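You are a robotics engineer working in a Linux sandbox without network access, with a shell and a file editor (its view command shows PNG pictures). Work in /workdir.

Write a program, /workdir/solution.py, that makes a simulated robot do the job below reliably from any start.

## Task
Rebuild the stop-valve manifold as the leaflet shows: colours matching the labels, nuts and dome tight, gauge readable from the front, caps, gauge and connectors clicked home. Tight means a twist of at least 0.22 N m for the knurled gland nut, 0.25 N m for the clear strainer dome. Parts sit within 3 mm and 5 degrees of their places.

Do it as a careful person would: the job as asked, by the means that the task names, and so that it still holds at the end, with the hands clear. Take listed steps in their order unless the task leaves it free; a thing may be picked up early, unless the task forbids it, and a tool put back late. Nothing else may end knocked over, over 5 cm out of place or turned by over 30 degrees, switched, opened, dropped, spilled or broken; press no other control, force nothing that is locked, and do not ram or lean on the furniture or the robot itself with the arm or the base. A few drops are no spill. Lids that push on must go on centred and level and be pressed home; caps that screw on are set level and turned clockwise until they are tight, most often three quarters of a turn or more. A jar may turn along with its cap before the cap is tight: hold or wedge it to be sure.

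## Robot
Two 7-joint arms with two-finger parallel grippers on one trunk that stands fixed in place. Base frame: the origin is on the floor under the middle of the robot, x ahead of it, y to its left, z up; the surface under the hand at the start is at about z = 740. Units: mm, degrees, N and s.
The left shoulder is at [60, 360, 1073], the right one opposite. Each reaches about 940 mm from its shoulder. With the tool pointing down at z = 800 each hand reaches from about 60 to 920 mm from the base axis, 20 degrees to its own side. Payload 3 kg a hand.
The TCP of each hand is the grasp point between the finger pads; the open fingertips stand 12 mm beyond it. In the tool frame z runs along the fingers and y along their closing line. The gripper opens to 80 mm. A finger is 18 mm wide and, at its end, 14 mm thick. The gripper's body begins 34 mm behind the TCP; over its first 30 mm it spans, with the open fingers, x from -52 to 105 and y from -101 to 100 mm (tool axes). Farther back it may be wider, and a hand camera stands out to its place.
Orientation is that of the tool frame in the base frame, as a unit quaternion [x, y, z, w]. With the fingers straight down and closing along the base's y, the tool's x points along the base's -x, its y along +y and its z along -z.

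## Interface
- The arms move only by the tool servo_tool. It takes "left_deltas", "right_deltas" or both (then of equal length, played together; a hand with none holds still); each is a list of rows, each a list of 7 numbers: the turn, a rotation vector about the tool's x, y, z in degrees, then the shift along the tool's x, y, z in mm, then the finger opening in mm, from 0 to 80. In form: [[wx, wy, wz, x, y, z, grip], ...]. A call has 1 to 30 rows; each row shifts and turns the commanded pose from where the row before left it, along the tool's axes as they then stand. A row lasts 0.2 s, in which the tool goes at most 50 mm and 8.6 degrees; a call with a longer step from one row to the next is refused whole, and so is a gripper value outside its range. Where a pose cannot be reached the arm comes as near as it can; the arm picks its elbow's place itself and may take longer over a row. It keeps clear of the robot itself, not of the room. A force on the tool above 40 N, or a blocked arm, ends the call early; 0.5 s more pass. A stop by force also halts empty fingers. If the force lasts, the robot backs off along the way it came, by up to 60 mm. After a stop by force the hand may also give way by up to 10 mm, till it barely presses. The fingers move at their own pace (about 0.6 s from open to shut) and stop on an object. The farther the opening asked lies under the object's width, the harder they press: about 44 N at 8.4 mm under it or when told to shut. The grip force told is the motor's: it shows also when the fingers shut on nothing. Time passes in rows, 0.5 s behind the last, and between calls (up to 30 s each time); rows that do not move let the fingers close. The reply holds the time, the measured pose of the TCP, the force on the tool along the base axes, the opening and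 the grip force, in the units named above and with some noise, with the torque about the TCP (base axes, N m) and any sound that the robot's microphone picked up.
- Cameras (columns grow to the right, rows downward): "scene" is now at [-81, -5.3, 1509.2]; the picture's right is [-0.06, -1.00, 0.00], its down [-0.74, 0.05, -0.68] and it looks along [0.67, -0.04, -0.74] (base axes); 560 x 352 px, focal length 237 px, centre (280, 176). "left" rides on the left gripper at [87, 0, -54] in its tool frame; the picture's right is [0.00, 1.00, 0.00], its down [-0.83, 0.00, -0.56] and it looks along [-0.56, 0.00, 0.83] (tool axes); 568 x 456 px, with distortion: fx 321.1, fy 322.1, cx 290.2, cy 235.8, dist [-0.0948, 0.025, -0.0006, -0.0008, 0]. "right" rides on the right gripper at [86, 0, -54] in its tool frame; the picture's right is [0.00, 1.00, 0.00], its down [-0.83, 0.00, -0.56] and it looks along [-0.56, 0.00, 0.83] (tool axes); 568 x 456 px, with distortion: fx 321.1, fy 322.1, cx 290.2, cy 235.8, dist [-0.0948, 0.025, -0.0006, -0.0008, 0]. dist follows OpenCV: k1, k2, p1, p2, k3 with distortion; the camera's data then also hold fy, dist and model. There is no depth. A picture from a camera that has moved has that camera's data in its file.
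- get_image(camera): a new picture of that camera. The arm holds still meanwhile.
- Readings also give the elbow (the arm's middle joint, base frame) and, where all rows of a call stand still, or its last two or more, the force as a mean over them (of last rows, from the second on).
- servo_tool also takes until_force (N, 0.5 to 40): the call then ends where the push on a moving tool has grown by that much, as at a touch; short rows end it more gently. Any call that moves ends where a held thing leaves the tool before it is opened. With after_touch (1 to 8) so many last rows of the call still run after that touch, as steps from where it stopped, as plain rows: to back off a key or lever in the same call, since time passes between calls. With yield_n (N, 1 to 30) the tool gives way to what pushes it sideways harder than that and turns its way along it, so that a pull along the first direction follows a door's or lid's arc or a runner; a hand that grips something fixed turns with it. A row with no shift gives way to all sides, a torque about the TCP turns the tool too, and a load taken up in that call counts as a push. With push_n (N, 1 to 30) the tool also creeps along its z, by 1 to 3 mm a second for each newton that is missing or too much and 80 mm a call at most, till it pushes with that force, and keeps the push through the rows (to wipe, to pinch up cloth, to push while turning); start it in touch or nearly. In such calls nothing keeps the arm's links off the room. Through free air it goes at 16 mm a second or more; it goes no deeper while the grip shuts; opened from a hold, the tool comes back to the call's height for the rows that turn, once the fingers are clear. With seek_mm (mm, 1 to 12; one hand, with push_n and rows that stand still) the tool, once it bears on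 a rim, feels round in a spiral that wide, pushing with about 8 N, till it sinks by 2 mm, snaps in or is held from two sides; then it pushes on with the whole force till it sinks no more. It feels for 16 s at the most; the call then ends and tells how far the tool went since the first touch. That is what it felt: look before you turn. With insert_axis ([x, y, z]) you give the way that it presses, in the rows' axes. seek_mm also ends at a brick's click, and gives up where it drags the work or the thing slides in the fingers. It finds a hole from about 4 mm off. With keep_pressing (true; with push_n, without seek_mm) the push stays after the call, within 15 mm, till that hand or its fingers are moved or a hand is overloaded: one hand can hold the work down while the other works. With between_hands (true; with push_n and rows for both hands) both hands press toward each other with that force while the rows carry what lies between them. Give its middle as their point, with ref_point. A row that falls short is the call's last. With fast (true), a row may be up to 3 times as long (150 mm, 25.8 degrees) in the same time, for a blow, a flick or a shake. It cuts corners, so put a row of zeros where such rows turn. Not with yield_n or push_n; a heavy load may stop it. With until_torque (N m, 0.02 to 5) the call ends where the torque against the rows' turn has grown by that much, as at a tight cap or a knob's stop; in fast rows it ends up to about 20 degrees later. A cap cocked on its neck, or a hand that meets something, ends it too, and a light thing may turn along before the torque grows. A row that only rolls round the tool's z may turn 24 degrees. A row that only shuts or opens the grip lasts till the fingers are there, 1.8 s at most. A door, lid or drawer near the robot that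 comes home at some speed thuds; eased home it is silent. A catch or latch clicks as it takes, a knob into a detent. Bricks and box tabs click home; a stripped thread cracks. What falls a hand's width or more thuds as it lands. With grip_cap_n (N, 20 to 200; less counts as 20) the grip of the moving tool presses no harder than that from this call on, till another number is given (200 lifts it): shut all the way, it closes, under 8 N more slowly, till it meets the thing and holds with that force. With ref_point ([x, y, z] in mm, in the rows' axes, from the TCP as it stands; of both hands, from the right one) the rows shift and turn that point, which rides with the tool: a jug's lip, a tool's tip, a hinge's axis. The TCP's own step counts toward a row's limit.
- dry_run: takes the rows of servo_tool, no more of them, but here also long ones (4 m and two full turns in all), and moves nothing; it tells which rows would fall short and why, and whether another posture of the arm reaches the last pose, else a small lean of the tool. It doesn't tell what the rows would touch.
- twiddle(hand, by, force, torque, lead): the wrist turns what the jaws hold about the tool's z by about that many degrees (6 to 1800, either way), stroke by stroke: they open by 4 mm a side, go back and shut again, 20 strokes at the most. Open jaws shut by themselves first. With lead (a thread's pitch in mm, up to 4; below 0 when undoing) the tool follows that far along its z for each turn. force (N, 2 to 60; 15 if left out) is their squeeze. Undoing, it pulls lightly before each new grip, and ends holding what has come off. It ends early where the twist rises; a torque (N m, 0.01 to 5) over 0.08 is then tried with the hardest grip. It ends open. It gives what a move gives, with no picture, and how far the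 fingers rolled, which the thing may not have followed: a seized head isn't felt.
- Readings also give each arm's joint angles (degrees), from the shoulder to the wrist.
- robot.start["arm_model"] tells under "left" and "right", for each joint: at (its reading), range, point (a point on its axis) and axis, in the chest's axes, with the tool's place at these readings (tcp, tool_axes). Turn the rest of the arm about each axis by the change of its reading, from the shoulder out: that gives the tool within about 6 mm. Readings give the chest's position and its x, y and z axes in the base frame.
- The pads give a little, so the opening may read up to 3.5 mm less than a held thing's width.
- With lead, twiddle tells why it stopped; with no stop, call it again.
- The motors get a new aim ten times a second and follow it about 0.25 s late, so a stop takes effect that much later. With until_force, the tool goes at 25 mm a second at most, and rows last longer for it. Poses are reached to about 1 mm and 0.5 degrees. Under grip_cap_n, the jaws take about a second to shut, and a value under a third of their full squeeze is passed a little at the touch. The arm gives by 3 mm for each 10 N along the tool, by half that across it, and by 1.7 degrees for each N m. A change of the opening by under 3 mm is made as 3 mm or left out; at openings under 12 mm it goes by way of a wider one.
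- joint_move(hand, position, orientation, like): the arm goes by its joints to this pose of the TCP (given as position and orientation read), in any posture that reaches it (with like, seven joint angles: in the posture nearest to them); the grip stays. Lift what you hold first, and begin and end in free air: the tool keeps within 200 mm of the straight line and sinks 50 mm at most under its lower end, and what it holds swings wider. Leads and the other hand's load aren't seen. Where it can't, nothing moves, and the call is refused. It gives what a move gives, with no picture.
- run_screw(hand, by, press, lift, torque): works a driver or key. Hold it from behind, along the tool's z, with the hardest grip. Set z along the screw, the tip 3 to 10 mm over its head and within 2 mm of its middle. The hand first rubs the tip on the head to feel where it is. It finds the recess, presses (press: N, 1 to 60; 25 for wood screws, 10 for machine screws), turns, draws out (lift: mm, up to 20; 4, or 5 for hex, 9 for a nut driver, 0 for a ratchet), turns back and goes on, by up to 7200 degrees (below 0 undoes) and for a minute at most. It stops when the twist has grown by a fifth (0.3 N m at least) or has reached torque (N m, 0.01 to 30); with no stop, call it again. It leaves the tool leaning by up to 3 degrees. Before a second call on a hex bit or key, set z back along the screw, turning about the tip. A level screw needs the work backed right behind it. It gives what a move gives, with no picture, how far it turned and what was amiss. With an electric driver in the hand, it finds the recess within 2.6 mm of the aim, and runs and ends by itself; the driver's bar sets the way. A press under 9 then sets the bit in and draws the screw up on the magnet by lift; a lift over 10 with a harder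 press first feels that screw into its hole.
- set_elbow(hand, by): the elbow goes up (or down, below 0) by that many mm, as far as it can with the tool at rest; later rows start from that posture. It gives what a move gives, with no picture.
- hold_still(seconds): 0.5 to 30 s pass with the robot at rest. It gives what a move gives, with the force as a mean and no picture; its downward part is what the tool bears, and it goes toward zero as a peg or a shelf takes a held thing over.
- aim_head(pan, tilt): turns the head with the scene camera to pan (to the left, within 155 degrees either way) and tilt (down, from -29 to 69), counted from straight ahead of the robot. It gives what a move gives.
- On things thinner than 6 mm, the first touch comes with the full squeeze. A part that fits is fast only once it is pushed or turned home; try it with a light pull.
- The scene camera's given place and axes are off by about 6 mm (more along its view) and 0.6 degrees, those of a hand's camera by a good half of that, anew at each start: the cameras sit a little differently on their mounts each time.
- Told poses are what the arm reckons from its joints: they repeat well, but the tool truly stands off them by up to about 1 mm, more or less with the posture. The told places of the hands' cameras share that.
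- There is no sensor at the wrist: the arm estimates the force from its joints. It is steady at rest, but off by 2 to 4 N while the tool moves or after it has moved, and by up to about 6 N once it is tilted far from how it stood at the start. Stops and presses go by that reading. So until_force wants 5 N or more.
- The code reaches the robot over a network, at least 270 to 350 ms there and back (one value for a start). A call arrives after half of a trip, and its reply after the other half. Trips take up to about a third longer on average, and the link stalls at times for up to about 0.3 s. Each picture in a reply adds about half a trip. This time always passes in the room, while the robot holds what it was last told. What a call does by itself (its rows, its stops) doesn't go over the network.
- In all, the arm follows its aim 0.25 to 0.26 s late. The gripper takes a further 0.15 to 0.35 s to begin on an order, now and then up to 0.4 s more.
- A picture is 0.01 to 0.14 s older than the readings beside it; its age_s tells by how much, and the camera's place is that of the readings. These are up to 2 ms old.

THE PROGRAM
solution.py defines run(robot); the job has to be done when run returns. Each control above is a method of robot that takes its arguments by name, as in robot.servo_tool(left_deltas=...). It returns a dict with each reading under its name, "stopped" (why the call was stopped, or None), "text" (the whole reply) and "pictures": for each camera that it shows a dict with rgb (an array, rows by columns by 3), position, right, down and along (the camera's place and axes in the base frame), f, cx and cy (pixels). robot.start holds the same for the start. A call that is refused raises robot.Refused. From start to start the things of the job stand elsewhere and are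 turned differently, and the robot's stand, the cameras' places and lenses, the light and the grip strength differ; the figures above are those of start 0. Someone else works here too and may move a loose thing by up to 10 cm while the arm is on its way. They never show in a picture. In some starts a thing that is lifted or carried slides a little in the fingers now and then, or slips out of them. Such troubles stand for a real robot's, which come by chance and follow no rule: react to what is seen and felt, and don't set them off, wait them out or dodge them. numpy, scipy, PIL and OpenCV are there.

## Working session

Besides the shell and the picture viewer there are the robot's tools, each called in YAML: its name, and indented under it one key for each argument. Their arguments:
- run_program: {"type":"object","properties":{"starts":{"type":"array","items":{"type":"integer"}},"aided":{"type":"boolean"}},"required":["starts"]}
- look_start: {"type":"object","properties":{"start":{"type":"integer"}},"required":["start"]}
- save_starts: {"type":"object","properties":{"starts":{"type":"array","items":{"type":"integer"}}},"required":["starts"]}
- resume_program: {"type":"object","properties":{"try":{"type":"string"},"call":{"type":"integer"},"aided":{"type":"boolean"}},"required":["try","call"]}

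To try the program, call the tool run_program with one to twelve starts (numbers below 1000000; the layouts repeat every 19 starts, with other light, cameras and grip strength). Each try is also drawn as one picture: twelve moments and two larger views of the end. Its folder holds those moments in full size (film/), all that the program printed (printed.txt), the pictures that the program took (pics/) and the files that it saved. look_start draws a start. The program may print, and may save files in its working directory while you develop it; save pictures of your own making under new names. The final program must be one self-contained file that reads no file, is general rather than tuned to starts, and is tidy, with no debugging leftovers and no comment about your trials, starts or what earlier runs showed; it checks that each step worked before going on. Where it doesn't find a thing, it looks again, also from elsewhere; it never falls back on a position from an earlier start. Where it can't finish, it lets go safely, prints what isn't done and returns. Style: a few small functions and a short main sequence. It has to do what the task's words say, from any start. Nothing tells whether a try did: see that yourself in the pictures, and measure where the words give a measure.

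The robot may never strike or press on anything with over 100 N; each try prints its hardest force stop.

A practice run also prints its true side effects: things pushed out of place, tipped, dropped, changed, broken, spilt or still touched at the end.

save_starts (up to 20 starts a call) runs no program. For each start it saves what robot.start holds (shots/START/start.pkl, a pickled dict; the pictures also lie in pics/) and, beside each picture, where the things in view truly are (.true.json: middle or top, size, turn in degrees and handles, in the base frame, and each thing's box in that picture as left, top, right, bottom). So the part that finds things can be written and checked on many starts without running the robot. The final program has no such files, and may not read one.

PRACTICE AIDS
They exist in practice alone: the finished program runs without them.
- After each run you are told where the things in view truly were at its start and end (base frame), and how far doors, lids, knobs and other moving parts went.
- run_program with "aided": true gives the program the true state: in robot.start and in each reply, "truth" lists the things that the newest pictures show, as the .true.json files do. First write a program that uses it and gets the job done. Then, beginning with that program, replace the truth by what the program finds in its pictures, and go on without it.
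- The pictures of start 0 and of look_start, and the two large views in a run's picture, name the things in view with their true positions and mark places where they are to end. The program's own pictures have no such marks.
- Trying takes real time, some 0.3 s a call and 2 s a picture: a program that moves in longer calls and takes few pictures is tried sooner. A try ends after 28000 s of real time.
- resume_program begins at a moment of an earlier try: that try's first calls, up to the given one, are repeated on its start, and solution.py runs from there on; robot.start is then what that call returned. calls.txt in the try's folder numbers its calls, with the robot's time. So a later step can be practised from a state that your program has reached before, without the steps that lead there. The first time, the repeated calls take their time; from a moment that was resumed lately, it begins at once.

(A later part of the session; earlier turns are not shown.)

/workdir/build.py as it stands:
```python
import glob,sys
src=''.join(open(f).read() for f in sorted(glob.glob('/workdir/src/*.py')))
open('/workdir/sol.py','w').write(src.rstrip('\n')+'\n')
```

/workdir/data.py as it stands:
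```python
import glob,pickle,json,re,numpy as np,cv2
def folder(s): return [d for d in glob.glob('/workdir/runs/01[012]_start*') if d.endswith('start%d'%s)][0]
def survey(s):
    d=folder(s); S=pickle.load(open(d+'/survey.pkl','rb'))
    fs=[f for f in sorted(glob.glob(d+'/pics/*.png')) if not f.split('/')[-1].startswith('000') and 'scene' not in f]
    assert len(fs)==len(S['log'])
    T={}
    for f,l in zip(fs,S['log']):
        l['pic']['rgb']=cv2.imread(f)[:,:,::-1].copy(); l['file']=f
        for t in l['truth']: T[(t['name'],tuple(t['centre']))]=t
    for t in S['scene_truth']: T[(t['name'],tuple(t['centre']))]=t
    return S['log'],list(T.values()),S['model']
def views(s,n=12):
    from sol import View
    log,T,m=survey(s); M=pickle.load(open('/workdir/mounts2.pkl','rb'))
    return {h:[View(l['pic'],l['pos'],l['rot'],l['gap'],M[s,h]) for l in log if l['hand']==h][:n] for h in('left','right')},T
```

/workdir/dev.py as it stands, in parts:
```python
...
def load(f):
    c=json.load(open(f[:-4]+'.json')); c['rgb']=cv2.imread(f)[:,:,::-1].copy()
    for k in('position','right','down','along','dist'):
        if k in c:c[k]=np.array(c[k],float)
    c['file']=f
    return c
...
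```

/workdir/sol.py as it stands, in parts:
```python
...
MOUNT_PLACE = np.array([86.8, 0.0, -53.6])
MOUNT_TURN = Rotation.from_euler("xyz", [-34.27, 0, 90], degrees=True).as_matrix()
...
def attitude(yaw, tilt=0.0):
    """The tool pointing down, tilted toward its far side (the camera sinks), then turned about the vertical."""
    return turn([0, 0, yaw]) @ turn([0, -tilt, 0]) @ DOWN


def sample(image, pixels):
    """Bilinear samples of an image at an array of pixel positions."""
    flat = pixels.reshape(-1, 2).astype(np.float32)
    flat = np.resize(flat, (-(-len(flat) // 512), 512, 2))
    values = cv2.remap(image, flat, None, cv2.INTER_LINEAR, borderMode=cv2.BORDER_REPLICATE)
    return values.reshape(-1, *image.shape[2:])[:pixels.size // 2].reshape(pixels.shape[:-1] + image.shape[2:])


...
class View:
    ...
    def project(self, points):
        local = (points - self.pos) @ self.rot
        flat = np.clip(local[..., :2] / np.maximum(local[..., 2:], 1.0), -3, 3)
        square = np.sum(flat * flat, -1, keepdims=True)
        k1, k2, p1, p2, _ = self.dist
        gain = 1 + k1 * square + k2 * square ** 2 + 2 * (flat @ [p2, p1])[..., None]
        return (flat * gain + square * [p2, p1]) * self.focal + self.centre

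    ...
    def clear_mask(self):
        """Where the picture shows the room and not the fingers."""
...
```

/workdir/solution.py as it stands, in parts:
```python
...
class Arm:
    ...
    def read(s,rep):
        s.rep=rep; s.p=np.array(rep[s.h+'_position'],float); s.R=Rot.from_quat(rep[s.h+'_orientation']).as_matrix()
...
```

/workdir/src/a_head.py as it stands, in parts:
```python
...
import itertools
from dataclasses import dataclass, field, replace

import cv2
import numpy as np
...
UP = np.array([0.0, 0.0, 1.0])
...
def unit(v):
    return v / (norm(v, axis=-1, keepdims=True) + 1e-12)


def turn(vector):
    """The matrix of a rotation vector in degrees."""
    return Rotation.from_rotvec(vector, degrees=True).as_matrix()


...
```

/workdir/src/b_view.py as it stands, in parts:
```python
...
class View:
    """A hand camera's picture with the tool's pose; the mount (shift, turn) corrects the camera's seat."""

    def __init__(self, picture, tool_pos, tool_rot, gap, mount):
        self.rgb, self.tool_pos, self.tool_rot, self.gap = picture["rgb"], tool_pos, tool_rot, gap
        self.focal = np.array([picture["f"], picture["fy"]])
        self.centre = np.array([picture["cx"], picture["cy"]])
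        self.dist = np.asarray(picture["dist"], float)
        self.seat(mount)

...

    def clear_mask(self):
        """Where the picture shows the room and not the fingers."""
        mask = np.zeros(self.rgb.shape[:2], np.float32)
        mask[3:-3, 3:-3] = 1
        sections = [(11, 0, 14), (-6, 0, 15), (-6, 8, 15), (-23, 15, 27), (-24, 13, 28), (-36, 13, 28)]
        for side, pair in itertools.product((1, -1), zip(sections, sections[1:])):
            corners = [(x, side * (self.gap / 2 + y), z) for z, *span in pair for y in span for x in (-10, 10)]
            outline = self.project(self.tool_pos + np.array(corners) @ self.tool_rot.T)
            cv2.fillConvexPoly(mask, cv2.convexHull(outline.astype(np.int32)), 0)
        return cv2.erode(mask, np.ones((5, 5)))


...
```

View /workdir/pics/m1.png

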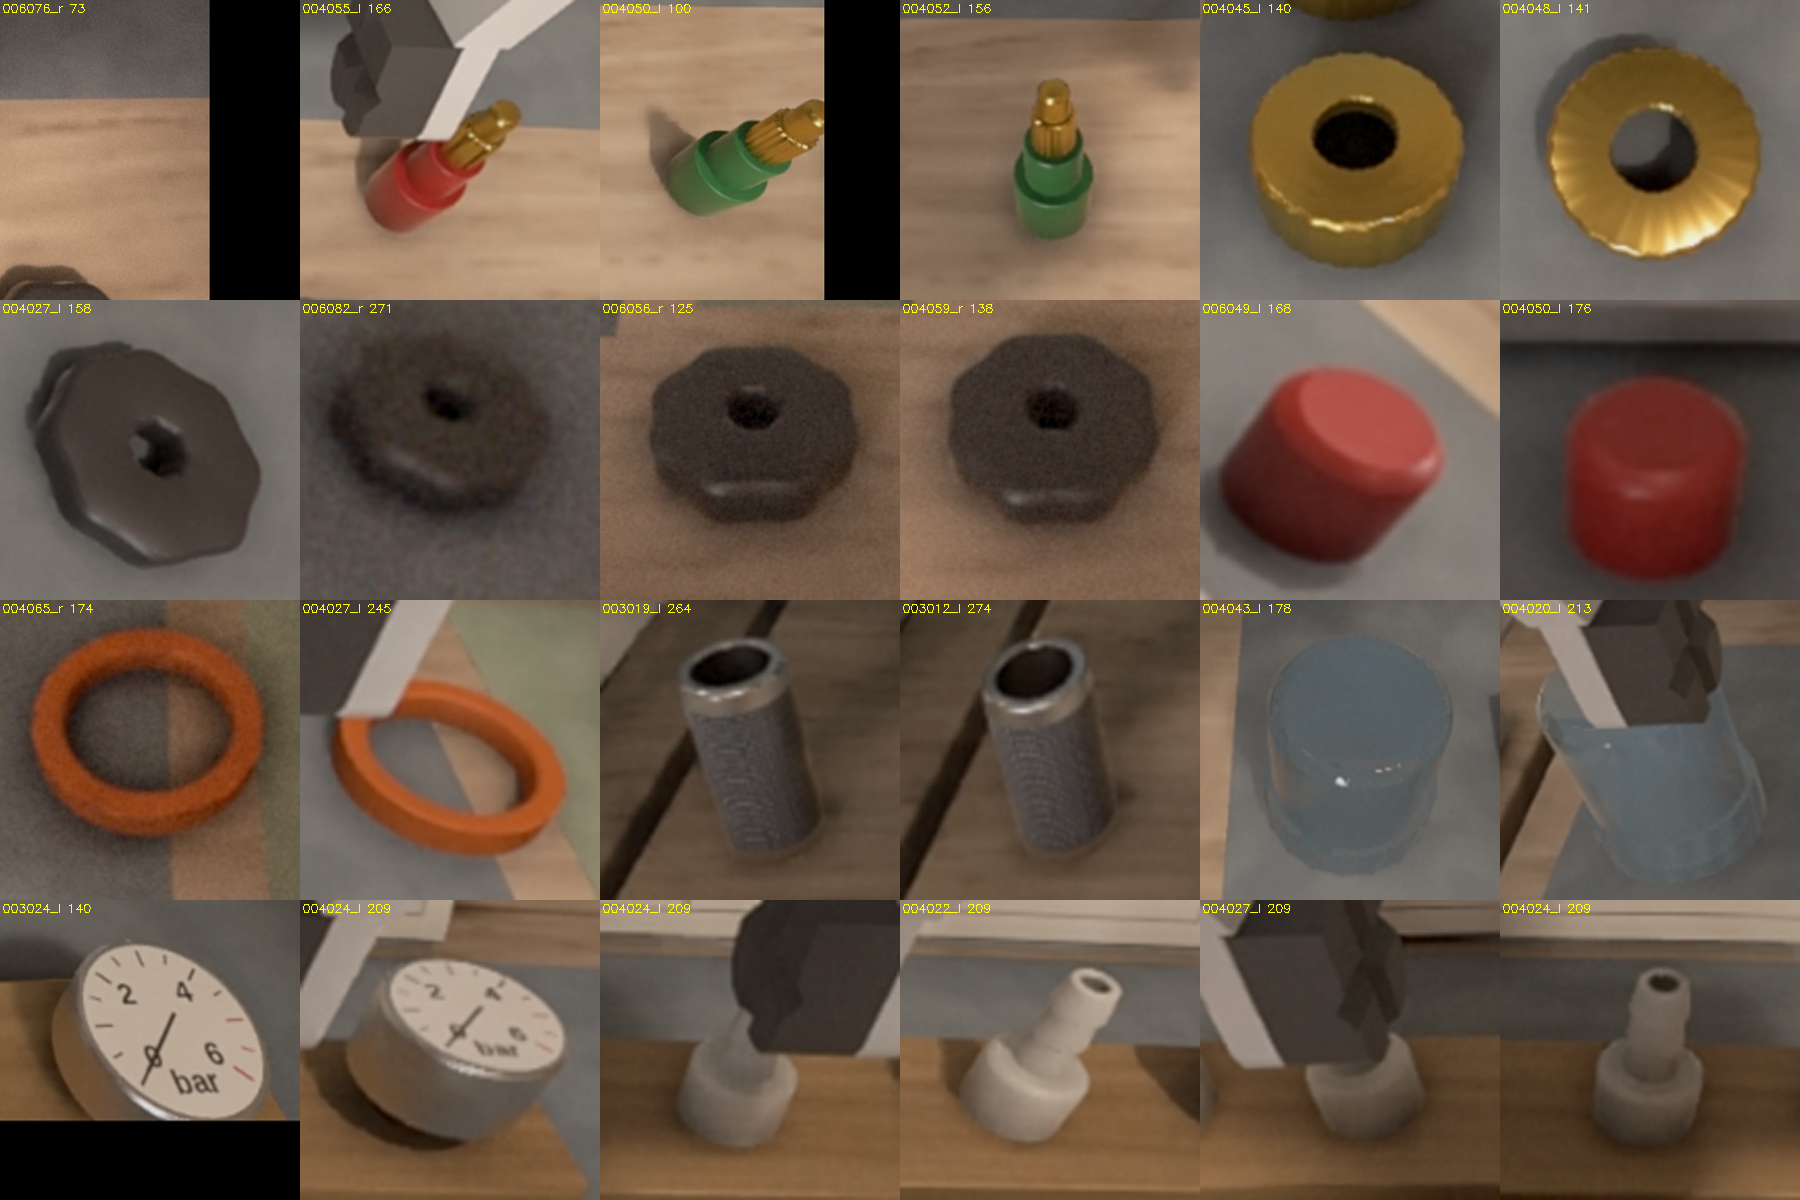

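```bash
cd /workdir && cat > k1.py <<'EOF'
from data import *
from sol import *
import collections
np.set_printoptions(suppress=True,linewidth=200,precision=2)
S=collections.defaultdict(list)
def px(v,P):
    uv=v.project(np.array(P,float)); m=sample(v.m,uv)>.99
    return sample(v.b,uv)[m]
tiles=[]
for s in range(19):
    V,T=views(s); row=[]
    for h in V:
        for v in V[h]: v.m=v.clear_mask(); v.b=cv2.GaussianBlur(v.rgb.astype('f4'),(0,0),.8)
        allpx=np.concatenate([v.b[::4,::4][v.m[::4,::4]>0] for v in V[h]])
        lum=allpx.min(1); white=allpx[(lum>np.percentile(lum,90))&(lum<np.percentile(lum,98))].mean(0)
        fin=np.mean([px(v,v.tool_pos+np.array([(9,y*51.5,2) for y in(1,-1)])@v.tool_rot.T) if 0 else sample(v.b,v.project(v.tool_pos+np.array([(9,y*51.5,2) for y in(1,-1)])@v.tool_rot.T)) for v in V[h]],(0,1))
        print(s,h[0],white.round(),(white/white[1]),fin.round(),allpx.mean(0).round())
        for t in T:
            n=t['name']; x,y,_=t['centre']; z=t['foot_top_z'][0]
            c=n.split()[0]
            ring=lambda r,hh:[(x+r*np.cos(a),y+r*np.sin(a),z+hh) for a in np.arange(8)*np.pi/4]
            if 'cartridge' in n: Q={c:ring(4,12)+ring(2,25),'stem':ring(1,42)}
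            elif 'cap' in n: Q={c:ring(4,8)}
            elif 'nut' in n: Q={'brass':ring(13,14)}
            elif 'wheel' in n: Q={'black':ring(14,11)}
            elif 'ring' in n: Q={'orange':ring(22.8,6)}
            elif 'conn' in n: Q={'white':ring(5,24)}
            elif 'gauze' in n: Q={'steel':ring(5,20)}
            else: continue
            for v in V[h]:
                if norm(v.pos-t['centre'])<480:
                    for k,P in Q.items():
                        p=px(v,P)
                        if len(p): S[k].append(p/white)
pickle.dump(dict(S),open('cols.pkl','wb'))
for k in S:
    p=np.concatenate(S[k])+.04; f=np.c_[np.log(p[:,0]/p[:,1]),np.log(p[:,2]/p[:,1]),np.log(p.mean(1))]
    print(k,len(p),*[np.percentile(f[:,i],[5,25,50,75,95]) for i in range(3)])
EOF
python3 k1.py
```

```text
0 l [171. 149. 127.] [1.15 1.   0.85] [144. 129. 118.] [119.  97.  77.]
0 r [186. 153. 127.] [1.22 1.   0.83] [149. 126. 114.] [121.  94.  72.]
1 l [167. 146. 124.] [1.15 1.   0.85] [130. 115. 104.] [113.  93.  73.]
1 r [159. 140. 117.] [1.14 1.   0.84] [109.  97.  86.] [102.  85.  65.]
2 l [198. 182. 164.] [1.09 1.   0.9 ] [174. 166. 161.] [137. 116.  95.]
2 r [217. 187. 160.] [1.16 1.   0.86] [192. 177. 170.] [147. 117.  90.]
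3 l [202. 182. 159.] [1.11 1.   0.87] [180. 169. 160.] [138. 115.  94.]
3 r [170. 141. 117.] [1.2  1.   0.83] [147. 130. 120.] [113.  88.  66.]
4 l [199. 174. 153.] [1.14 1.   0.88] [172. 156. 148.] [135. 110.  89.]
4 r [204. 179. 153.] [1.14 1.   0.86] [155. 144. 141.] [126. 104.  83.]
5 l [213. 200. 186.] [1.06 1.   0.93] [172. 165. 164.] [145. 129. 112.]
5 r [163. 151. 139.] [1.08 1.   0.92] [115. 107. 106.] [106.  93.  79.]
6 l [162. 139. 119.] [1.16 1.   0.86] [143. 130. 122.] [110.  90.  73.]
6 r [156. 138. 119.] [1.13 1.   0.86] [137. 127. 119.] [101.  85.  67.]
7 l [202. 171. 139.] [1.18 1.   0.81] [144. 121. 103.] [132. 108.  83.]
7 r [181. 155. 127.] [1.17 1.   0.81] [111.  92.  76.] [114.  93.  70.]
8 l [249. 219. 184.] [1.13 1.   0.84] [184. 159. 143.] [177. 146. 115.]
8 r [218. 195. 170.] [1.12 1.   0.87] [158. 142. 133.] [147. 124.  99.]
9 l [177. 154. 137.] [1.15 1.   0.89] [147. 132. 127.] [119.  97.  82.]
9 r [178. 158. 143.] [1.12 1.   0.9 ] [140. 129. 129.] [112.  94.  78.]
10 l [208. 184. 163.] [1.13 1.   0.89] [166. 152. 147.] [139. 114.  94.]
10 r [172. 147. 126.] [1.17 1.   0.85] [122. 108. 104.] [111.  88.  68.]
11 l [193. 170. 147.] [1.14 1.   0.86] [139. 121. 111.] [127. 106.  88.]
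11 r [192. 166. 143.] [1.16 1.   0.86] [121. 102.  92.] [121.  98.  77.]
12 l [192. 169. 145.] [1.14 1.   0.85] [171. 157. 144.] [128. 106.  85.]
12 r [189. 159. 132.] [1.19 1.   0.83] [168. 149. 135.] [122.  96.  74.]
13 l [181. 161. 142.] [1.13 1.   0.88] [157. 142. 133.] [120. 100.  82.]
13 r [178. 159. 137.] [1.12 1.   0.87] [142. 129. 120.] [113.  95.  75.]
14 l [208. 182. 159.] [1.14 1.   0.87] [173. 156. 146.] [146. 119.  96.]
14 r [210. 191. 167.] [1.1  1.   0.88] [175. 167. 160.] [140. 120.  95.]
15 l [224. 194. 173.] [1.16 1.   0.9 ] [196. 174. 166.] [156. 125. 104.]
15 r [180. 164. 150.] [1.1  1.   0.91] [157. 149. 147.] [121. 103.  85.]
16 l [195. 168. 150.] [1.16 1.   0.89] [165. 147. 139.] [131. 105.  85.]
16 r [214. 190. 169.] [1.13 1.   0.89] [193. 179. 171.] [140. 116.  94.]
17 l [183. 164. 140.] [1.12 1.   0.85] [139. 123. 107.] [115.  98.  78.]
17 r [186. 165. 138.] [1.13 1.   0.84] [110.  92.  76.] [115.  97.  74.]
18 l [169. 158. 146.] [1.07 1.   0.92] [151. 149. 149.] [111.  95.  80.]
18 r [156. 146. 133.] [1.07 1.   0.91] [145. 147. 151.] [103.  89.  73.]
red 3968 [0.72 0.99 1.11 1.21 1.37] [-0.61 -0.19 -0.11 -0.06 -0.  ] [-1.53 -1.19 -1.01 -0.82 -0.61]
stem 3896 [0.19 0.24 0.27 0.3  0.35] [-1.12 -0.96 -0.88 -0.8  -0.67] [-1.23 -1.05 -0.91 -0.72 -0.53]
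black 3338 [0.01 0.03 0.05 0.07 0.11] [-0.07 -0.03 -0.    0.02  0.05] [-1.68 -1.52 -1.37 -1.23 -1.09]
blue 3912 [-0.58 -0.48 -0.4  -0.3   0.06] [0.11 0.56 0.62 0.65 0.71] [-1.46 -1.13 -0.93 -0.69 -0.48]
green 4102 [-0.88 -0.75 -0.67 -0.58 -0.19] [-0.74 -0.6  -0.55 -0.49 -0.4 ] [-1.65 -1.3  -1.11 -0.88 -0.65]
orange 897 [0.67 0.69 0.71 0.73 0.77] [-0.83 -0.73 -0.66 -0.61 -0.54] [-1.24 -1.06 -0.93 -0.69 -0.5 ]
steel 1258 [-0.07 -0.03  0.    0.05  0.11] [-0.1  -0.01  0.04  0.07  0.11] [-1.36 -0.98 -0.8  -0.62 -0.38]
brass 3958 [0.15 0.21 0.23 0.26 0.29] [-0.98 -0.9  -0.85 -0.79 -0.68] [-0.9  -0.8  -0.72 -0.61 -0.25]
white 3659 [-0.04 -0.01 -0.    0.01  0.04] [-0.05 -0.02 -0.    0.02  0.05] [-0.62 -0.34 -0.16 -0.06  0.03]
```

```bash
cd /workdir && cat > src/c_shapes.py <<'EOF'

# ---------------------------------------------------------------- shapes

# colour: log(red/green), log(blue/green), log brightness against white paper; then their spreads
COLOURS = {
    "red": (1.11, -0.12, -1.0, 0.28, 0.14, 0.6), "blue": (-0.42, 0.62, -0.93, 0.16, 0.14, 0.6),
    "green": (-0.67, -0.55, -1.1, 0.2, 0.14, 0.6), "orange": (0.71, -0.66, -0.9, 0.1, 0.14, 0.5),
    "brass": (0.25, -0.86, -0.8, 0.1, 0.2, 0.6), "black": (0.05, 0.0, -1.45, 0.08, 0.08, 0.3),
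    "steel": (0.02, 0.02, -0.8, 0.09, 0.1, 0.5), "white": (0.0, 0.0, -0.1, 0.06, 0.06, 0.35),
    "clear": (-0.25, 0.2, -0.7, 0.12, 0.09, 0.5), "dark": (0.1, -0.1, -2.2, 0.4, 0.4, 0.5),
}


@dataclass(frozen=True)
class Ring:
    """A short tube (or disc) about a vertical axis through (x, y); a body is a tuple of them."""
    bottom: float
    top: float
    outer: float
    inner: float
    colour: str
    x: float = 0.0
    y: float = 0.0
    lobes: float = 0.0

    def at(self, angles, radius, z):
        if radius == self.outer:
            radius = radius - self.lobes * np.cos(8 * angles)
        return np.stack(np.broadcast_arrays(self.x + radius * np.cos(angles), self.y + radius * np.sin(angles), z), -1)

    def holds(self, points):
        radius = np.hypot(points[..., 0] - self.x, points[..., 1] - self.y)
        return ((radius < self.outer - self.lobes - 0.1) & (radius >= self.inner * 1.01)
                & (points[..., 2] > self.bottom + 0.05) & (points[..., 2] < self.top - 0.05))


def in_sight(body, points, eye):
    """Which points of a body the eye sees past the body itself."""
    path = points[:, None] + unit(eye - points)[:, None] * np.geomspace(0.8, 90, 30)[:, None]
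    return ~np.any([ring.holds(path).any(1) for ring in body], 0)


def outline(body, eye):
    """Points and directions of the edges at which the eye sees past a body's rings, in the body's axes."""
    points, tangents = [], []
    for ring in body:
        spots, ways = [], []
        for radius, z in itertools.product({ring.outer, ring.inner} - {0}, (ring.bottom, ring.top)):
            angles = np.linspace(0, 2 * np.pi, 8 * int(2 + radius / 4), endpoint=False)
            spots.append(ring.at(angles, radius, z))
            ways.append(ring.at(angles + 0.02, radius, z) - ring.at(angles - 0.02, radius, z))
        towards = eye[:2] - (ring.x, ring.y)
        if norm(towards) > 2 * ring.outer:
            for side in (1, -1):
                angle = np.arctan2(towards[1], towards[0]) + side * np.arccos(ring.outer / norm(towards))
                spots.append(ring.at(angle, ring.outer, np.arange(ring.bottom + 1.5, ring.top - 1, 2.5)))
                ways.append(np.tile(UP, (len(spots[-1]), 1)))
        spots, ways = np.concatenate(spots), np.concatenate(ways)
        beyond = spots + 1.2 * unit(spots - eye)
        crease = np.any([other.holds(beyond) for other in body if other.colour == ring.colour], 0)
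        points.append(spots[~crease])
        tangents.append(ways[~crease])
    points, tangents = np.concatenate(points), unit(np.concatenate(tangents))
    seen = in_sight(body, points, eye)
    return points[seen], tangents[seen]


def skin(body, eye):
    """For each colour of a body, points well within the faces that the eye sees."""
    patches = {}
    angles = np.arange(12) * np.pi / 6
    for ring in body:
        middle = (ring.outer + ring.inner) / 2
        points = [ring.at(angles, middle, z) for z in (ring.bottom, ring.top)]
        facing = [np.full(12, abs(unit(eye)[2]) > 0.3)] * 2
        for z in np.arange(ring.bottom + 4, ring.top - 2, 6):
            points.append(ring.at(angles, ring.outer, z))
            facing.append(np.c_[np.cos(angles), np.sin(angles)] @ unit(eye)[:2] > 0.35)
        points = np.concatenate(points)[np.concatenate(facing)]
        patches.setdefault(ring.colour, []).append(points[in_sight(body, points, eye)])
    return {colour: np.concatenate(points) for colour, points in patches.items()}


def cartridge_body(colour):
    return (Ring(0, 18, 10, 0, colour), Ring(18, 33.5, 7, 0, colour), Ring(33.5, 45, 5, 0, "brass"),
            Ring(45, 53.5, 3.5, 0, "brass"))


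def cap_body(colour):
    return Ring(0, 9, 9.5, 3.8, colour), Ring(9, 13.6, 9.4, 0, colour)


NUT = Ring(0, 12, 18.8, 14.5, "brass"), Ring(12, 14.8, 18.8, 7.5, "brass")
WHEEL = (Ring(0.3, 11.7, 22.6, 5.6, "black", lobes=0.7),)
SEAL = (Ring(0.1, 7.9, 25.9, 19.7, "orange"),)
STRAINER = (Ring(0, 56, 13, 9.4, "steel"),)
DOME = Ring(0, 14, 25.7, 19.5, "clear"), Ring(14, 52, 23.7, 19.5, "clear"), Ring(52, 54.5, 23.5, 0, "clear")
GAUGE = (Ring(0, 14, 6, 0, "brass"), Ring(14, 22, 8.5, 0, "brass"), Ring(22, 41.5, 20, 0, "steel"),
         Ring(41.5, 42, 18.2, 0, "white"))
CONNECTOR = Ring(0, 14, 7.5, 2.8, "white"), Ring(14, 27, 11.5, 2.8, "white"), Ring(27, 49, 5.7, 2.8, "white")

# the manifold, from the foot of its first valve; x away from the labels, y toward the strainer
VALVES = (0, -66, -132)
PORTS = (tuple(Ring(46, 65, 14.2, 10.4, "brass", 0, y) for y in VALVES)
         + tuple(Ring(14, 37, 12.5, 8, "brass", -58, y) for y in VALVES)
         + (Ring(46, 65, 19.2, 13.7, "brass", 0, 130), Ring(34, 45.5, 14, 6.5, "brass", 0, 63)))

EOF
cat > src/d_match.py <<'EOF'

# ---------------------------------------------------------------- finding things in pictures

@dataclass
class Pose:
    pos: np.ndarray
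    rot: np.ndarray = field(default_factory=lambda: np.eye(3))

    def apply(self, points):
        return self.pos + np.asarray(points, float) @ self.rot.T

    def local(self, points):
        return (points - self.pos) @ self.rot

    def moved(self, step):
        """Shifted by step[:3] and turned about its own origin by the rotation vector step[3:]."""
        return Pose(self.pos + step[:3], turn(step[3:]) @ self.rot)


def edge_pixels(view, body, pose):
    """The body's outline in a view: its points in the body's axes, their pixels and their normals there."""
    points, tangents = outline(body, pose.local(view.pos))
    pixels = view.project(pose.apply(points))
    return points, pixels, unit(view.project(pose.apply(points + 0.1 * tangents)) - pixels)[:, ::-1] * [1, -1]


def agreement(view, body, pose, shifts):
    """How well edges and colours agree with the body at each shift of its pose, and the share that is in view."""
    points, pixels, normals = edge_pixels(view, body, pose)
    middle = pose.apply(points.mean(0))
    slides = (view.project(middle + shifts) - view.project(middle))[:, None]
    field_ = sample(view.edge_field, pixels + slides)
    doubled = np.c_[normals[:, 0] ** 2 - normals[:, 1] ** 2, 2 * normals.prod(1)]
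    share = field_[..., 2].mean(1)
    edges = np.sum(field_[..., :2] * doubled, -1).mean(1)
    patches = skin(body, pose.local(view.pos))
    likes = np.concatenate([sample(view.likeness(colour), view.project(pose.apply(spots)) + slides)
                            for colour, spots in patches.items() if len(spots)], 1)
    return edges, likes.mean(1), share


def rate(views, body, pose, shifts=np.zeros((1, 3))):
    """A score, up to 1, for the body at each shift of its pose."""
    edges, colours, share = np.sum([agreement(view, body, pose, shifts) for view in views], 0)
    share = np.maximum(share, 0.5)
    return np.maximum(edges, 0) / share * np.sqrt(colours / share)


def refine(views, body, pose, freedoms, reaches=(3, 2, 1.5)):
    """Moves the pose within its freedoms (rows of shift and turn) till the outline lies on the pictures' edges."""
    freedoms = np.asarray(freedoms, float)
    for reach in reaches:
        steps = np.arange(-reach - 1, reach + 1.01, 0.25)
        rows, offsets, weights = [], [], []
        for view in views:
            points, pixels, normals = edge_pixels(view, body, pose)
            profile = sample(view.tones, pixels[:, None] + normals[:, None] * steps[:, None])
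            rise = norm(profile[:, 4:] - profile[:, :-4], axis=-1)
            peak = np.argmax(rise * np.exp(-0.5 * (steps[2:-2] / reach) ** 2), 1)
            near = np.abs(np.arange(rise.shape[1]) - peak[:, None]) <= 5
            strength = np.max(rise * near, 1)
            mass = np.maximum(rise * near - 0.7 * strength[:, None], 1e-9)
            offsets.append(mass @ steps[2:-2] / mass.sum(1))
            weights.append(strength ** 2 / (strength ** 2 + 0.03 ** 2) * (sample(view.mask, pixels) > 0.99))
            rows.append(np.transpose([np.sum((view.project(pose.moved(0.1 * way).apply(points)) - pixels) * normals, 1)
                                      for way in freedoms]) * 10)
        rows, offsets, weights = np.concatenate(rows), np.concatenate(offsets), np.concatenate(weights)
        step = np.zeros(len(freedoms))
        for scale in np.geomspace(reach, 0.6, 5):
            weighted = rows.T * weights / (1 + ((offsets - rows @ step) / scale) ** 2)
            step = np.linalg.solve(weighted @ rows + 0.3 * np.eye(len(step)), weighted @ offsets)
        pose = pose.moved(step @ freedoms)
    return pose

EOF
python3 - <<'EOF'
import re
p='/workdir/src/b_view.py'; s=open(p).read()
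s=s.replace('''    def __init__(self, picture, tool_pos, tool_rot, gap, mount):
        self.rgb, self.tool_pos, self.tool_rot, self.gap = picture["rgb"], tool_pos, tool_rot, gap
''','''    def __init__(self, picture, tool_pos, tool_rot, gap, mount, white=None):
        self.rgb, self.tool_pos, self.tool_rot, self.gap = picture["rgb"], tool_pos, tool_rot, gap
        self.white, self.likenesses = white, {}
''')
s=s.replace('''    def clear_mask(self):''','''    @cached_property
    def tones(self):
        """Brightness and two colour differences, against white paper."""
        mix = np.array([[0.25, 0.3, 0.15], [1, -1, 0], [0.4, 0.5, -0.9]]) / self.white
        return cv2.GaussianBlur(self.rgb.astype(np.float32) @ mix.T.astype(np.float32), (0, 0), 0.8)

    @cached_property
    def edge_field(self):
        """Edge strength, up to 1, along the doubled angle of its normal; the mask is the third channel."""
        across, down = (cv2.Sobel(self.tones, -1, *order, scale=1 / 8) for order in ((1, 0), (0, 1)))
        floor = (0.004 + 0.025 * self.tones[..., 0]) ** 2
        doubled = np.dstack([np.sum(across ** 2 - down ** 2, -1), np.sum(2 * across * down, -1)])
        doubled /= (np.sum(across ** 2 + down ** 2, -1) + floor)[..., None]
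        return np.dstack([doubled, np.ones_like(floor)]) * self.mask[..., None]

    def likeness(self, colour):
        """How much each pixel looks like a colour, from 0 to 1."""
        if colour not in self.likenesses:
            level = cv2.GaussianBlur(self.rgb / self.white, (0, 0), 1.0) + 0.04
            logs = np.log(np.dstack([level[..., ::2] / level[..., 1:2], level.mean(-1)]))
            off = (logs - COLOURS[colour][:3]) / COLOURS[colour][3:]
            self.likenesses[colour] = (np.exp(-0.5 * np.sum(off * off, -1)) * self.mask).astype(np.float32)
        return self.likenesses[colour]

    @cached_property
    def mask(self):''')
s=s.replace('v.clear_mask()','v.mask')
s+='''
def paper_white(views):
    """The colour of the bright, plain things in the views."""
    pixels = np.concatenate([view.rgb[::4, ::4][view.mask[::4, ::4] > 0] for view in views])
    low, high = np.percentile(pixels.min(1), [90, 98])
    return pixels[(pixels.min(1) >= low) & (pixels.min(1) <= high)].mean(0)

'''
open(p,'w').write(s)
p='/workdir/src/a_head.py'; s=open(p).read()
s=s.replace('from dataclasses import dataclass, field, replace\n','from dataclasses import dataclass, field, replace\nfrom functools import cached_property\n'); open(p,'w').write(s)
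p='/workdir/data.py'; s=open(p).read()
s=s[:s.index('def views')]+'''def views(s,n=12):
    from sol import View,paper_white
    log,T,m=survey(s); M=pickle.load(open('/workdir/mounts2.pkl','rb'))
    V={h:[View(l['pic'],l['pos'],l['rot'],l['gap'],M[s,h]) for l in log if l['hand']==h][:n] for h in('left','right')}
    for h in V:
        w=paper_white(V[h][:12])
        for v in V[h]: v.white=w
    return V,T
def draw(v,body,pose,size=200,half=None,tag=''):
    import sol
    pts,px,n=sol.edge_pixels(v,body,pose); c=(px.min(0)+px.max(0))/2; r=half or int(np.ptp(px,axis=0).max()/2*1.25+4)
    k=size/(2*r); A=np.array([[-k,0,size/2+k*c[0]],[0,-k,size/2+k*c[1]]])
    im=cv2.warpAffine((255*(v.rgb[:,:,::-1]/255)**.75).astype(np.uint8),A,(size,size),flags=cv2.INTER_CUBIC)
    ok=sol.sample(v.mask,px)>.99
    for p,o in zip(px@A[:,:2].T+A[:,2],ok): cv2.circle(im,(int(p[0]*8),int(p[1]*8)),6,(0,255,0) if o else (255,0,255),-1,cv2.LINE_AA,3)
    cv2.putText(im,tag,(2,11),0,.38,(0,255,255))
    return im
def sheet(ims,cols,name='/workdir/pics/m1.png'):
    ims=list(ims)
    while len(ims)%cols: ims.append(ims[0]*0)
    cv2.imwrite(name,np.vstack([np.hstack(ims[i:i+cols]) for i in range(0,len(ims),cols)]))
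def body_of(n):
    import sol
    c=n.split()[0]
    return sol.cartridge_body(c) if 'cartridge' in n else sol.cap_body(c) if 'cap' in n else sol.NUT if 'nut' in n else sol.WHEEL if 'wheel' in n else sol.SEAL if 'ring' in n else sol.CONNECTOR if 'conn' in n else sol.STRAINER if 'gauze' in n else sol.DOME if 'dome' in n else sol.GAUGE
'''
open(p,'w').write(s)
EOF
python3 build.py && cat > k2.py <<'EOF'
from data import *
from sol import *
import collections,time,sys
np.set_printoptions(suppress=True,linewidth=200,precision=2)
E=collections.defaultdict(list); ims=[]
for s in range(0,19,2):
    V,T=views(s); AV=V['left']+V['right']
    for t in T:
        b=body_of(t['name']); p=Pose(np.r_[t['centre'][:2],t['foot_top_z'][0]],turn([0,0,t['yaw']]))
        vs=sorted([v for v in AV if sample(v.mask,v.project(p.apply([[0,0,0],[0,0,b[-1].top]]))).min()>.99],key=lambda v:norm(v.pos-p.pos))[:5]
        q=refine(vs,b,p,np.eye(6)[:3]); k=t['name'].split()[-1]
        E[k].append(np.r_[q.pos-p.pos,rate(vs,b,q)])
        if s in(0,8) and len(E[k])%2: ims.append(draw(vs[0],b,q,tag='%d %.2f'%(s,E[k][-1][3])))
for k in E: print(k,len(E[k]),np.mean(E[k],0),np.std(E[k],0),np.min(E[k],0)[3])
sheet(ims,9)
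EOF
time python3 k2.py
```

```text
cartridge 30 [-0.3  -0.03  1.6   0.35] [0.72 0.52 1.38 0.06] 0.25407507131660545
handwheel 30 [ 1.86 -0.37 -5.41  0.52] [0.87 0.82 0.85 0.06] 0.3838025143401028
ring 10 [0.08 0.32 0.47 0.74] [0.33 0.61 0.52 0.08] 0.628009253895615
strainer 10 [ 1.37  0.06 -3.6   0.48] [1.31 0.39 2.03 0.11] 0.30214276108566646
nut 30 [ 0.26 -0.06 -0.59  0.8 ] [0.47 0.54 0.58 0.05] 0.6278855052634031
cap 30 [-0.33  0.   -1.    0.76] [0.67 0.46 0.87 0.05] 0.6545007545935433
connector 25 [-0.63  0.13  0.82  0.55] [0.64 0.58 1.07 0.08] 0.37311819334692525
dome 1 [-0.55  0.38 -2.48  0.46] [0. 0. 0. 0.] 0.46297202249852737
real	0m35.227s
user	0m33.978s
sys	0m0.636s
```

View /workdir/pics/m1.png

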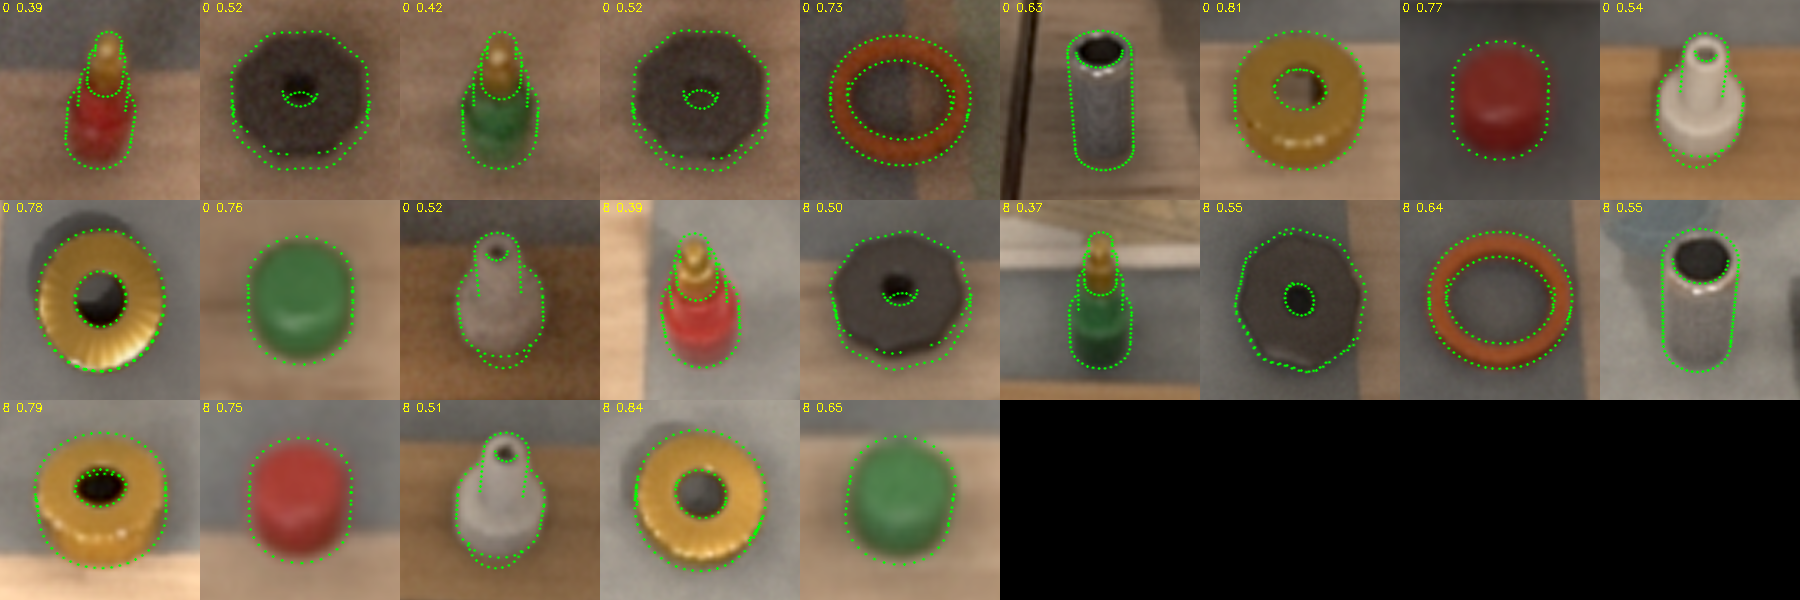

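```bash
cd /workdir && ls -l --time-style=full-iso runs/011_start{1,5,10}/{calls.txt,solution.py} runs/012_start18/calls.txt | cut -c25-; python3 -c "
from data import *
m=survey(3)[2]; print(m['right'])"; cat > src/e_arm.py <<'EOF'

# ---------------------------------------------------------------- arms

class Trouble(Exception):
    """A step did not work and has to be tried again."""


class Dropped(Trouble):
    """The held part left the fingers."""


class Arm:
    """One arm; its attitude is a yaw, which is not wrapped so that the wrist turns within its range, and a tilt."""

    def __init__(self, robot, hand):
        self.robot, self.hand = robot, hand
        self.side = 1 if hand == "left" else -1
        self.opening, self.yaw, self.mount, self.white = 80.0, 0.0, np.zeros(6), None
        self.read(robot.start)

    def read(self, reply):
        self.reply = reply
        self.pos = np.array(reply[f"{self.hand}_position"], float)
        self.rot = Rotation.from_quat(reply[f"{self.hand}_orientation"]).as_matrix()
        self.gap = reply[f"{self.hand}_finger_gap"]
        yaw = np.degrees(np.arctan2(-self.rot[0, 1], self.rot[1, 1]))
        self.yaw += (yaw - self.yaw + 180) % 360 - 180
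        self.tilt = np.degrees(np.arctan2(-self.rot[2, 0], -self.rot[2, 2]))
        if "left the tool" in (reply["stopped"] or ""):
            raise Dropped("the part slipped out of the fingers")

    def servo(self, rows, **options):
        rows = [[*map(float, row), float(self.opening)] for row in rows]
        self.read(self.robot.servo_tool(**{f"{self.hand}_deltas": rows}, **options))
        return self.reply["stopped"]

    def rows_along(self, stations):
        """The rows that lead from the present pose through stations of (position, yaw, tilt)."""
        rows, pos, rot = [], self.pos, self.rot
        for *goal, yaw, tilt in stations:
            goal_rot = attitude(yaw, tilt)
            rows.append([*Rotation.from_matrix(rot.T @ goal_rot).as_rotvec(degrees=True), *rot.T @ (goal - pos)])
            pos, rot = np.array(goal), goal_rot
        return rows

    def move(self, pos, yaw=None, tilt=None, stride=45.0, **options):
        """Goes straight to a pose; returns why it stopped early, if it did."""
        goal = np.r_[pos, self.yaw if yaw is None else yaw, self.tilt if tilt is None else tilt]
        for _ in range(8):
            here = np.r_[self.pos, self.yaw, self.tilt]
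            count = int(max(norm((goal - here)[:3]) / stride, norm((goal - here)[3:]) / 7.5)) + 1
            stations = np.linspace(here, goal, count + 1)[1:][:20]
            stopped = self.servo(self.rows_along(stations) + [[0] * 6] * (2 if count <= 20 else 0), **options)
            if stopped or (norm(self.pos - goal[:3]) < 2 and norm([self.yaw, self.tilt] - goal[3:]) < 1):
                return stopped
        return "out of reach"

    def grip(self, opening, **options):
        self.opening = float(np.clip(opening, 0, 80))
        self.servo([[0] * 6], **options)

    def look(self):
        picture = self.robot.get_image(camera=self.hand)["pictures"][self.hand]
        return View(picture, self.pos, self.rot, self.gap, self.mount, self.white)

EOF
python3 build.py; cat > solution.py <<'EOF'
import sys,pickle; sys.path.insert(0,'/workdir')
from sol import *
def run(robot):
    L=Arm(robot,'left'); R=Arm(robot,'right'); log=[]
    def snap(A,tag):
        rep=robot.get_image(camera=A.hand)
        pic={k:v for k,v in rep['pictures'][A.hand].items() if k!='rgb'}
        log.append(dict(tag=tag,hand=A.hand,pos=A.pos,rot=A.rot,gap=A.gap,other=(R.pos,R.rot),truth=rep.get('truth'),pic=pic)); return rep['truth']
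    def go(A,*a,**k):
        s=A.move(*a,**k)
        if s: print(A.hand,a,s,A.pos,A.yaw,A.tilt)
    def view(A,target,dist,yaw,slope,tag):
        Rm=attitude(yaw,slope-34.27); al=Rm@MOUNT_TURN[:,2]
        go(A,np.array(target)-al*dist-Rm@MOUNT_PLACE,yaw,slope-34.27); return snap(A,tag)
    go(L,[400,400,1080],0,0)
    for k,(name,xy,z,w) in enumerate((('wheel',(448,-165),754,44),('cap',(513,-122),754,19),('gauze',(440,48),790,26),('nut',(543,142),756,38),('cartridge',(443,121),790,10),('connector',(735,-143),790,12),('gauge',(734.5,-258),786,40))):
      try:
        R.opening=w+20; go(R,[*xy,900],0,0)
        for d,yaw,slope in((170,0,20),(130,0,45)):
            T=view(R,[*xy,z-10],d,yaw,slope,name)
        c=[t for t in T if name in t['name']]
        if c: xy=min(c,key=lambda t:norm(np.subtract(t['centre'][:2],xy)))['centre'][:2]
        go(R,[*xy,z+50],0,0); snap(R,name); go(R,[*xy,z],0,0,stride=12); snap(R,name); R.grip(0); snap(R,name)
        go(R,[*xy,950],0,0); go(R,[480,-60,950],-90,-80); snap(R,name)
        c=R.pos+R.rot@[0,0,(z-740)/2]
        view(L,c,130,0,10,name); view(L,c,140,-90,65,name)
        go(L,[400,400,1080],0,0)
        go(R,[400+40*(k%2),-330+k*55,880],-90,-60 if k%2 else -75); R.grip(w+20)
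      except Dropped as e: print(name,e,R.pos)
      go(R,[450,-200,1000],0,0)
    R.grip(80)
    for y in (-350,-210,-70,70): go(R,[410,y,1030],0,0); snap(R,'after')
    for y in (70,-70,-210,-350): go(R,[400,y,900],0,0); snap(R,'after')
    pickle.dump(log,open('log.pkl','wb'))
EOF
```

```text
 1545 1970-01-01 00:00:00.000000000 +0000 runs/011_start1/calls.txt
 2012 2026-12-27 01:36:08.447081980 +0000 runs/011_start1/solution.py
 1543 1970-01-01 00:00:00.000000000 +0000 runs/011_start10/calls.txt
 2012 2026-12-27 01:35:32.213262943 +0000 runs/011_start10/solution.py
 1544 1970-01-01 00:00:00.000000000 +0000 runs/011_start5/calls.txt
 2012 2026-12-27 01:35:32.735821857 +0000 runs/011_start5/solution.py
 1545 1970-01-01 00:00:00.000000000 +0000 runs/012_start18/calls.txt
{'at': [8.27, -14.34, 9.02, 143.06, 2.83, 51.22, 15.19], 'range': [[-164.0, 164.0], [-99.0, 99.0], [-164.0, 164.0], [6.0, 174.0], [-164.0, 164.0], [-33.0, 179.0], [-209.0, 119.0]], 'point': [[60.0, -360.0, 0.0], [60.0, -360.0, 0.0], [-17.5, -371.3, 306.2], [58.8, -347.1, 326.3], [396.2, -251.1, 149.6], [396.2, -251.1, 149.6], [481.0, -228.0, 42.5]], 'axis': [[0.0, 0.0, 1.0], [-0.1438, 0.9896, 0.0], [-0.2451, -0.0356, 0.9688], [-0.2923, 0.9555, -0.0388], [0.7515, 0.2044, -0.6273], [-0.2627, 0.9649, -0.0003], [-0.0011, -0.0006, -1.0]], 'slides': [False, False, False, False, False, False, False], 'tcp': [480.8, -228.1, -57.5], 'tool_axes': [[-1.0, -0.0006, 0.0011], [-0.0006, 1.0, -0.0006], [-0.0011, -0.0006, -1.0]]}
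```

run_program:
  starts: [11]
  aided: true

```text
start 11: the program ran to its end; ended at 313 s after 179 calls; force stops 6, the hardest at 50 N; side effects: none; picture: runs/013_start11/film.png
truly, at the start (base frame, mm): red valve cartridge middle [804.0, 58.0, 767.0], turned 80.0 degrees; black handwheel middle [448.0, -165.0, 746.0], turned -49.0 degrees; blue valve cartridge middle [443.0, 121.0, 767.0], turned 128.0 degrees; black handwheel middle [446.0, -235.0, 746.0], turned 1.0 degrees; green valve cartridge middle [715.0, 155.0, 767.0], turned -37.0 degrees; black handwheel middle [607.0, -377.0, 746.0], turned -95.0 degrees; orange sealing ring middle [686.0, -348.0, 744.0], turned -83.0 degrees; gauze strainer middle [440.0, 48.0, 768.0], turned 21.0 degrees; knurled gland nut middle [543.0, 142.0, 747.0], turned -17.0 degrees; red index cap middle [513.0, -122.0, 747.0], turned -96.0 degrees; white hose connector middle [736.0, -93.0, 771.0], turned -90.0 degrees; knurled gland nut middle [602.0, 125.0, 747.0], turned -90.0 degrees; blue index cap middle [506.0, -198.0, 747.0], turned -83.0 degrees; white hose connector middle [735.0, -143.0, 771.0], turned -90.0 degrees; knurled gland nut middle [664.0, 131.0, 747.0], turned -88.0 degrees; green index cap middle [470.0, -54.0, 747.0], turned -90.0 degrees
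truly, at the end (base frame, mm): red valve cartridge middle [804.0, 58.0, 767.0], turned 80.0 degrees; black handwheel middle [399.0, -299.0, 746.0], turned -146.0 degrees; blue valve cartridge middle [400.0, -123.0, 750.0], turned 1.0 degrees; black handwheel middle [446.0, -235.0, 746.0], turned 1.0 degrees; green valve cartridge middle [715.0, 155.0, 767.0], turned -37.0 degrees; black handwheel middle [607.0, -377.0, 746.0], turned -95.0 degrees; orange sealing ring middle [686.0, -348.0, 744.0], turned -83.0 degrees; gauze strainer middle [453.0, 0.0, 753.0], turned -2.0 degrees; knurled gland nut middle [439.0, -129.0, 747.0], turned -105.0 degrees; red index cap middle [485.0, -637.0, 749.0], turned -132.0 degrees; white hose connector middle [736.0, -93.0, 771.0], turned -90.0 degrees; knurled gland nut middle [602.0, 125.0, 747.0], turned -90.0 degrees; blue index cap middle [506.0, -198.0, 747.0], turned -83.0 degrees; white hose connector middle [436.0, -141.0, 766.0], turned 177.0 degrees; knurled gland nut middle [664.0, 131.0, 747.0], turned -88.0 degrees; green index cap middle [470.0, -54.0, 747.0], turned -90.0 degrees
left (array([ 480.8012185 ,  -28.32411161, 1005.83337718]), -90, 30.729999999999997) stopped in row 7 (left hand): the force on the tool passed its limit at 50 N (the readings are from after the stop) (hand on the other arm); the commanded pose is now the measured one [513.  -42.7 998.1] -26.8759751785326 -7.573079754589066
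left (array([ 480.15939066,  -29.0266687 , 1005.91961132]), -90, 30.729999999999997) stopped in row 7 (left hand): the force on the tool passed its limit at 50 N (the readings are from after the stop) (hand on the other arm); the commanded pose is now the measured one [511.8 -45.4 997.8] -25.94768475113628 -8.097835024351104
gauze the part slipped out of the fingers [439.7  48.8 950. ]
left (array([ 479.34191492,  -27.43785749, 1005.56860496]), -90, 30.729999999999997) stopped in row 7 (left hand): the force on the tool passed its limit at 50 N (the readings are from after the stop) (hand on the other arm); the commanded pose is now the measured one [511.  -42.5 995.5] -25.8486157575079 -8.373705039576896
left (array([ 478.80475451,  -10.71900718, 1003.88780083]), -90, 30.729999999999997) stopped in row 6 (left hand): the force on the tool passed its limit at 49 N (the readings are from after the stop) (hand on the other arm); the commanded pose is now the measured one [511.2 -27.5 998.3] -22.90381652168844 -9.222824753029723
left (array([ 480.20941123,  -10.52325149, 1003.16536335]), -90, 30.729999999999997) stopped in row 7 (left hand): the force on the tool passed its limit at 48 N (the readings are from after the stop) (hand on the other arm); the commanded pose is now the measured one [513.4 -25.1 994.2] -22.486043347375272 -9.767778349819286
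left (array([ 481.64188454,  -11.75856324, 1003.7044753 ]), -90, 30.729999999999997) stopped in row 7 (left hand): the force on the tool passed its limit at 47 N (the readings are from after the stop) (hand on the other arm); the commanded pose is now the measured one [513.5 -27.2 996.2] -23.413757146261673 -9.092857692479422
```

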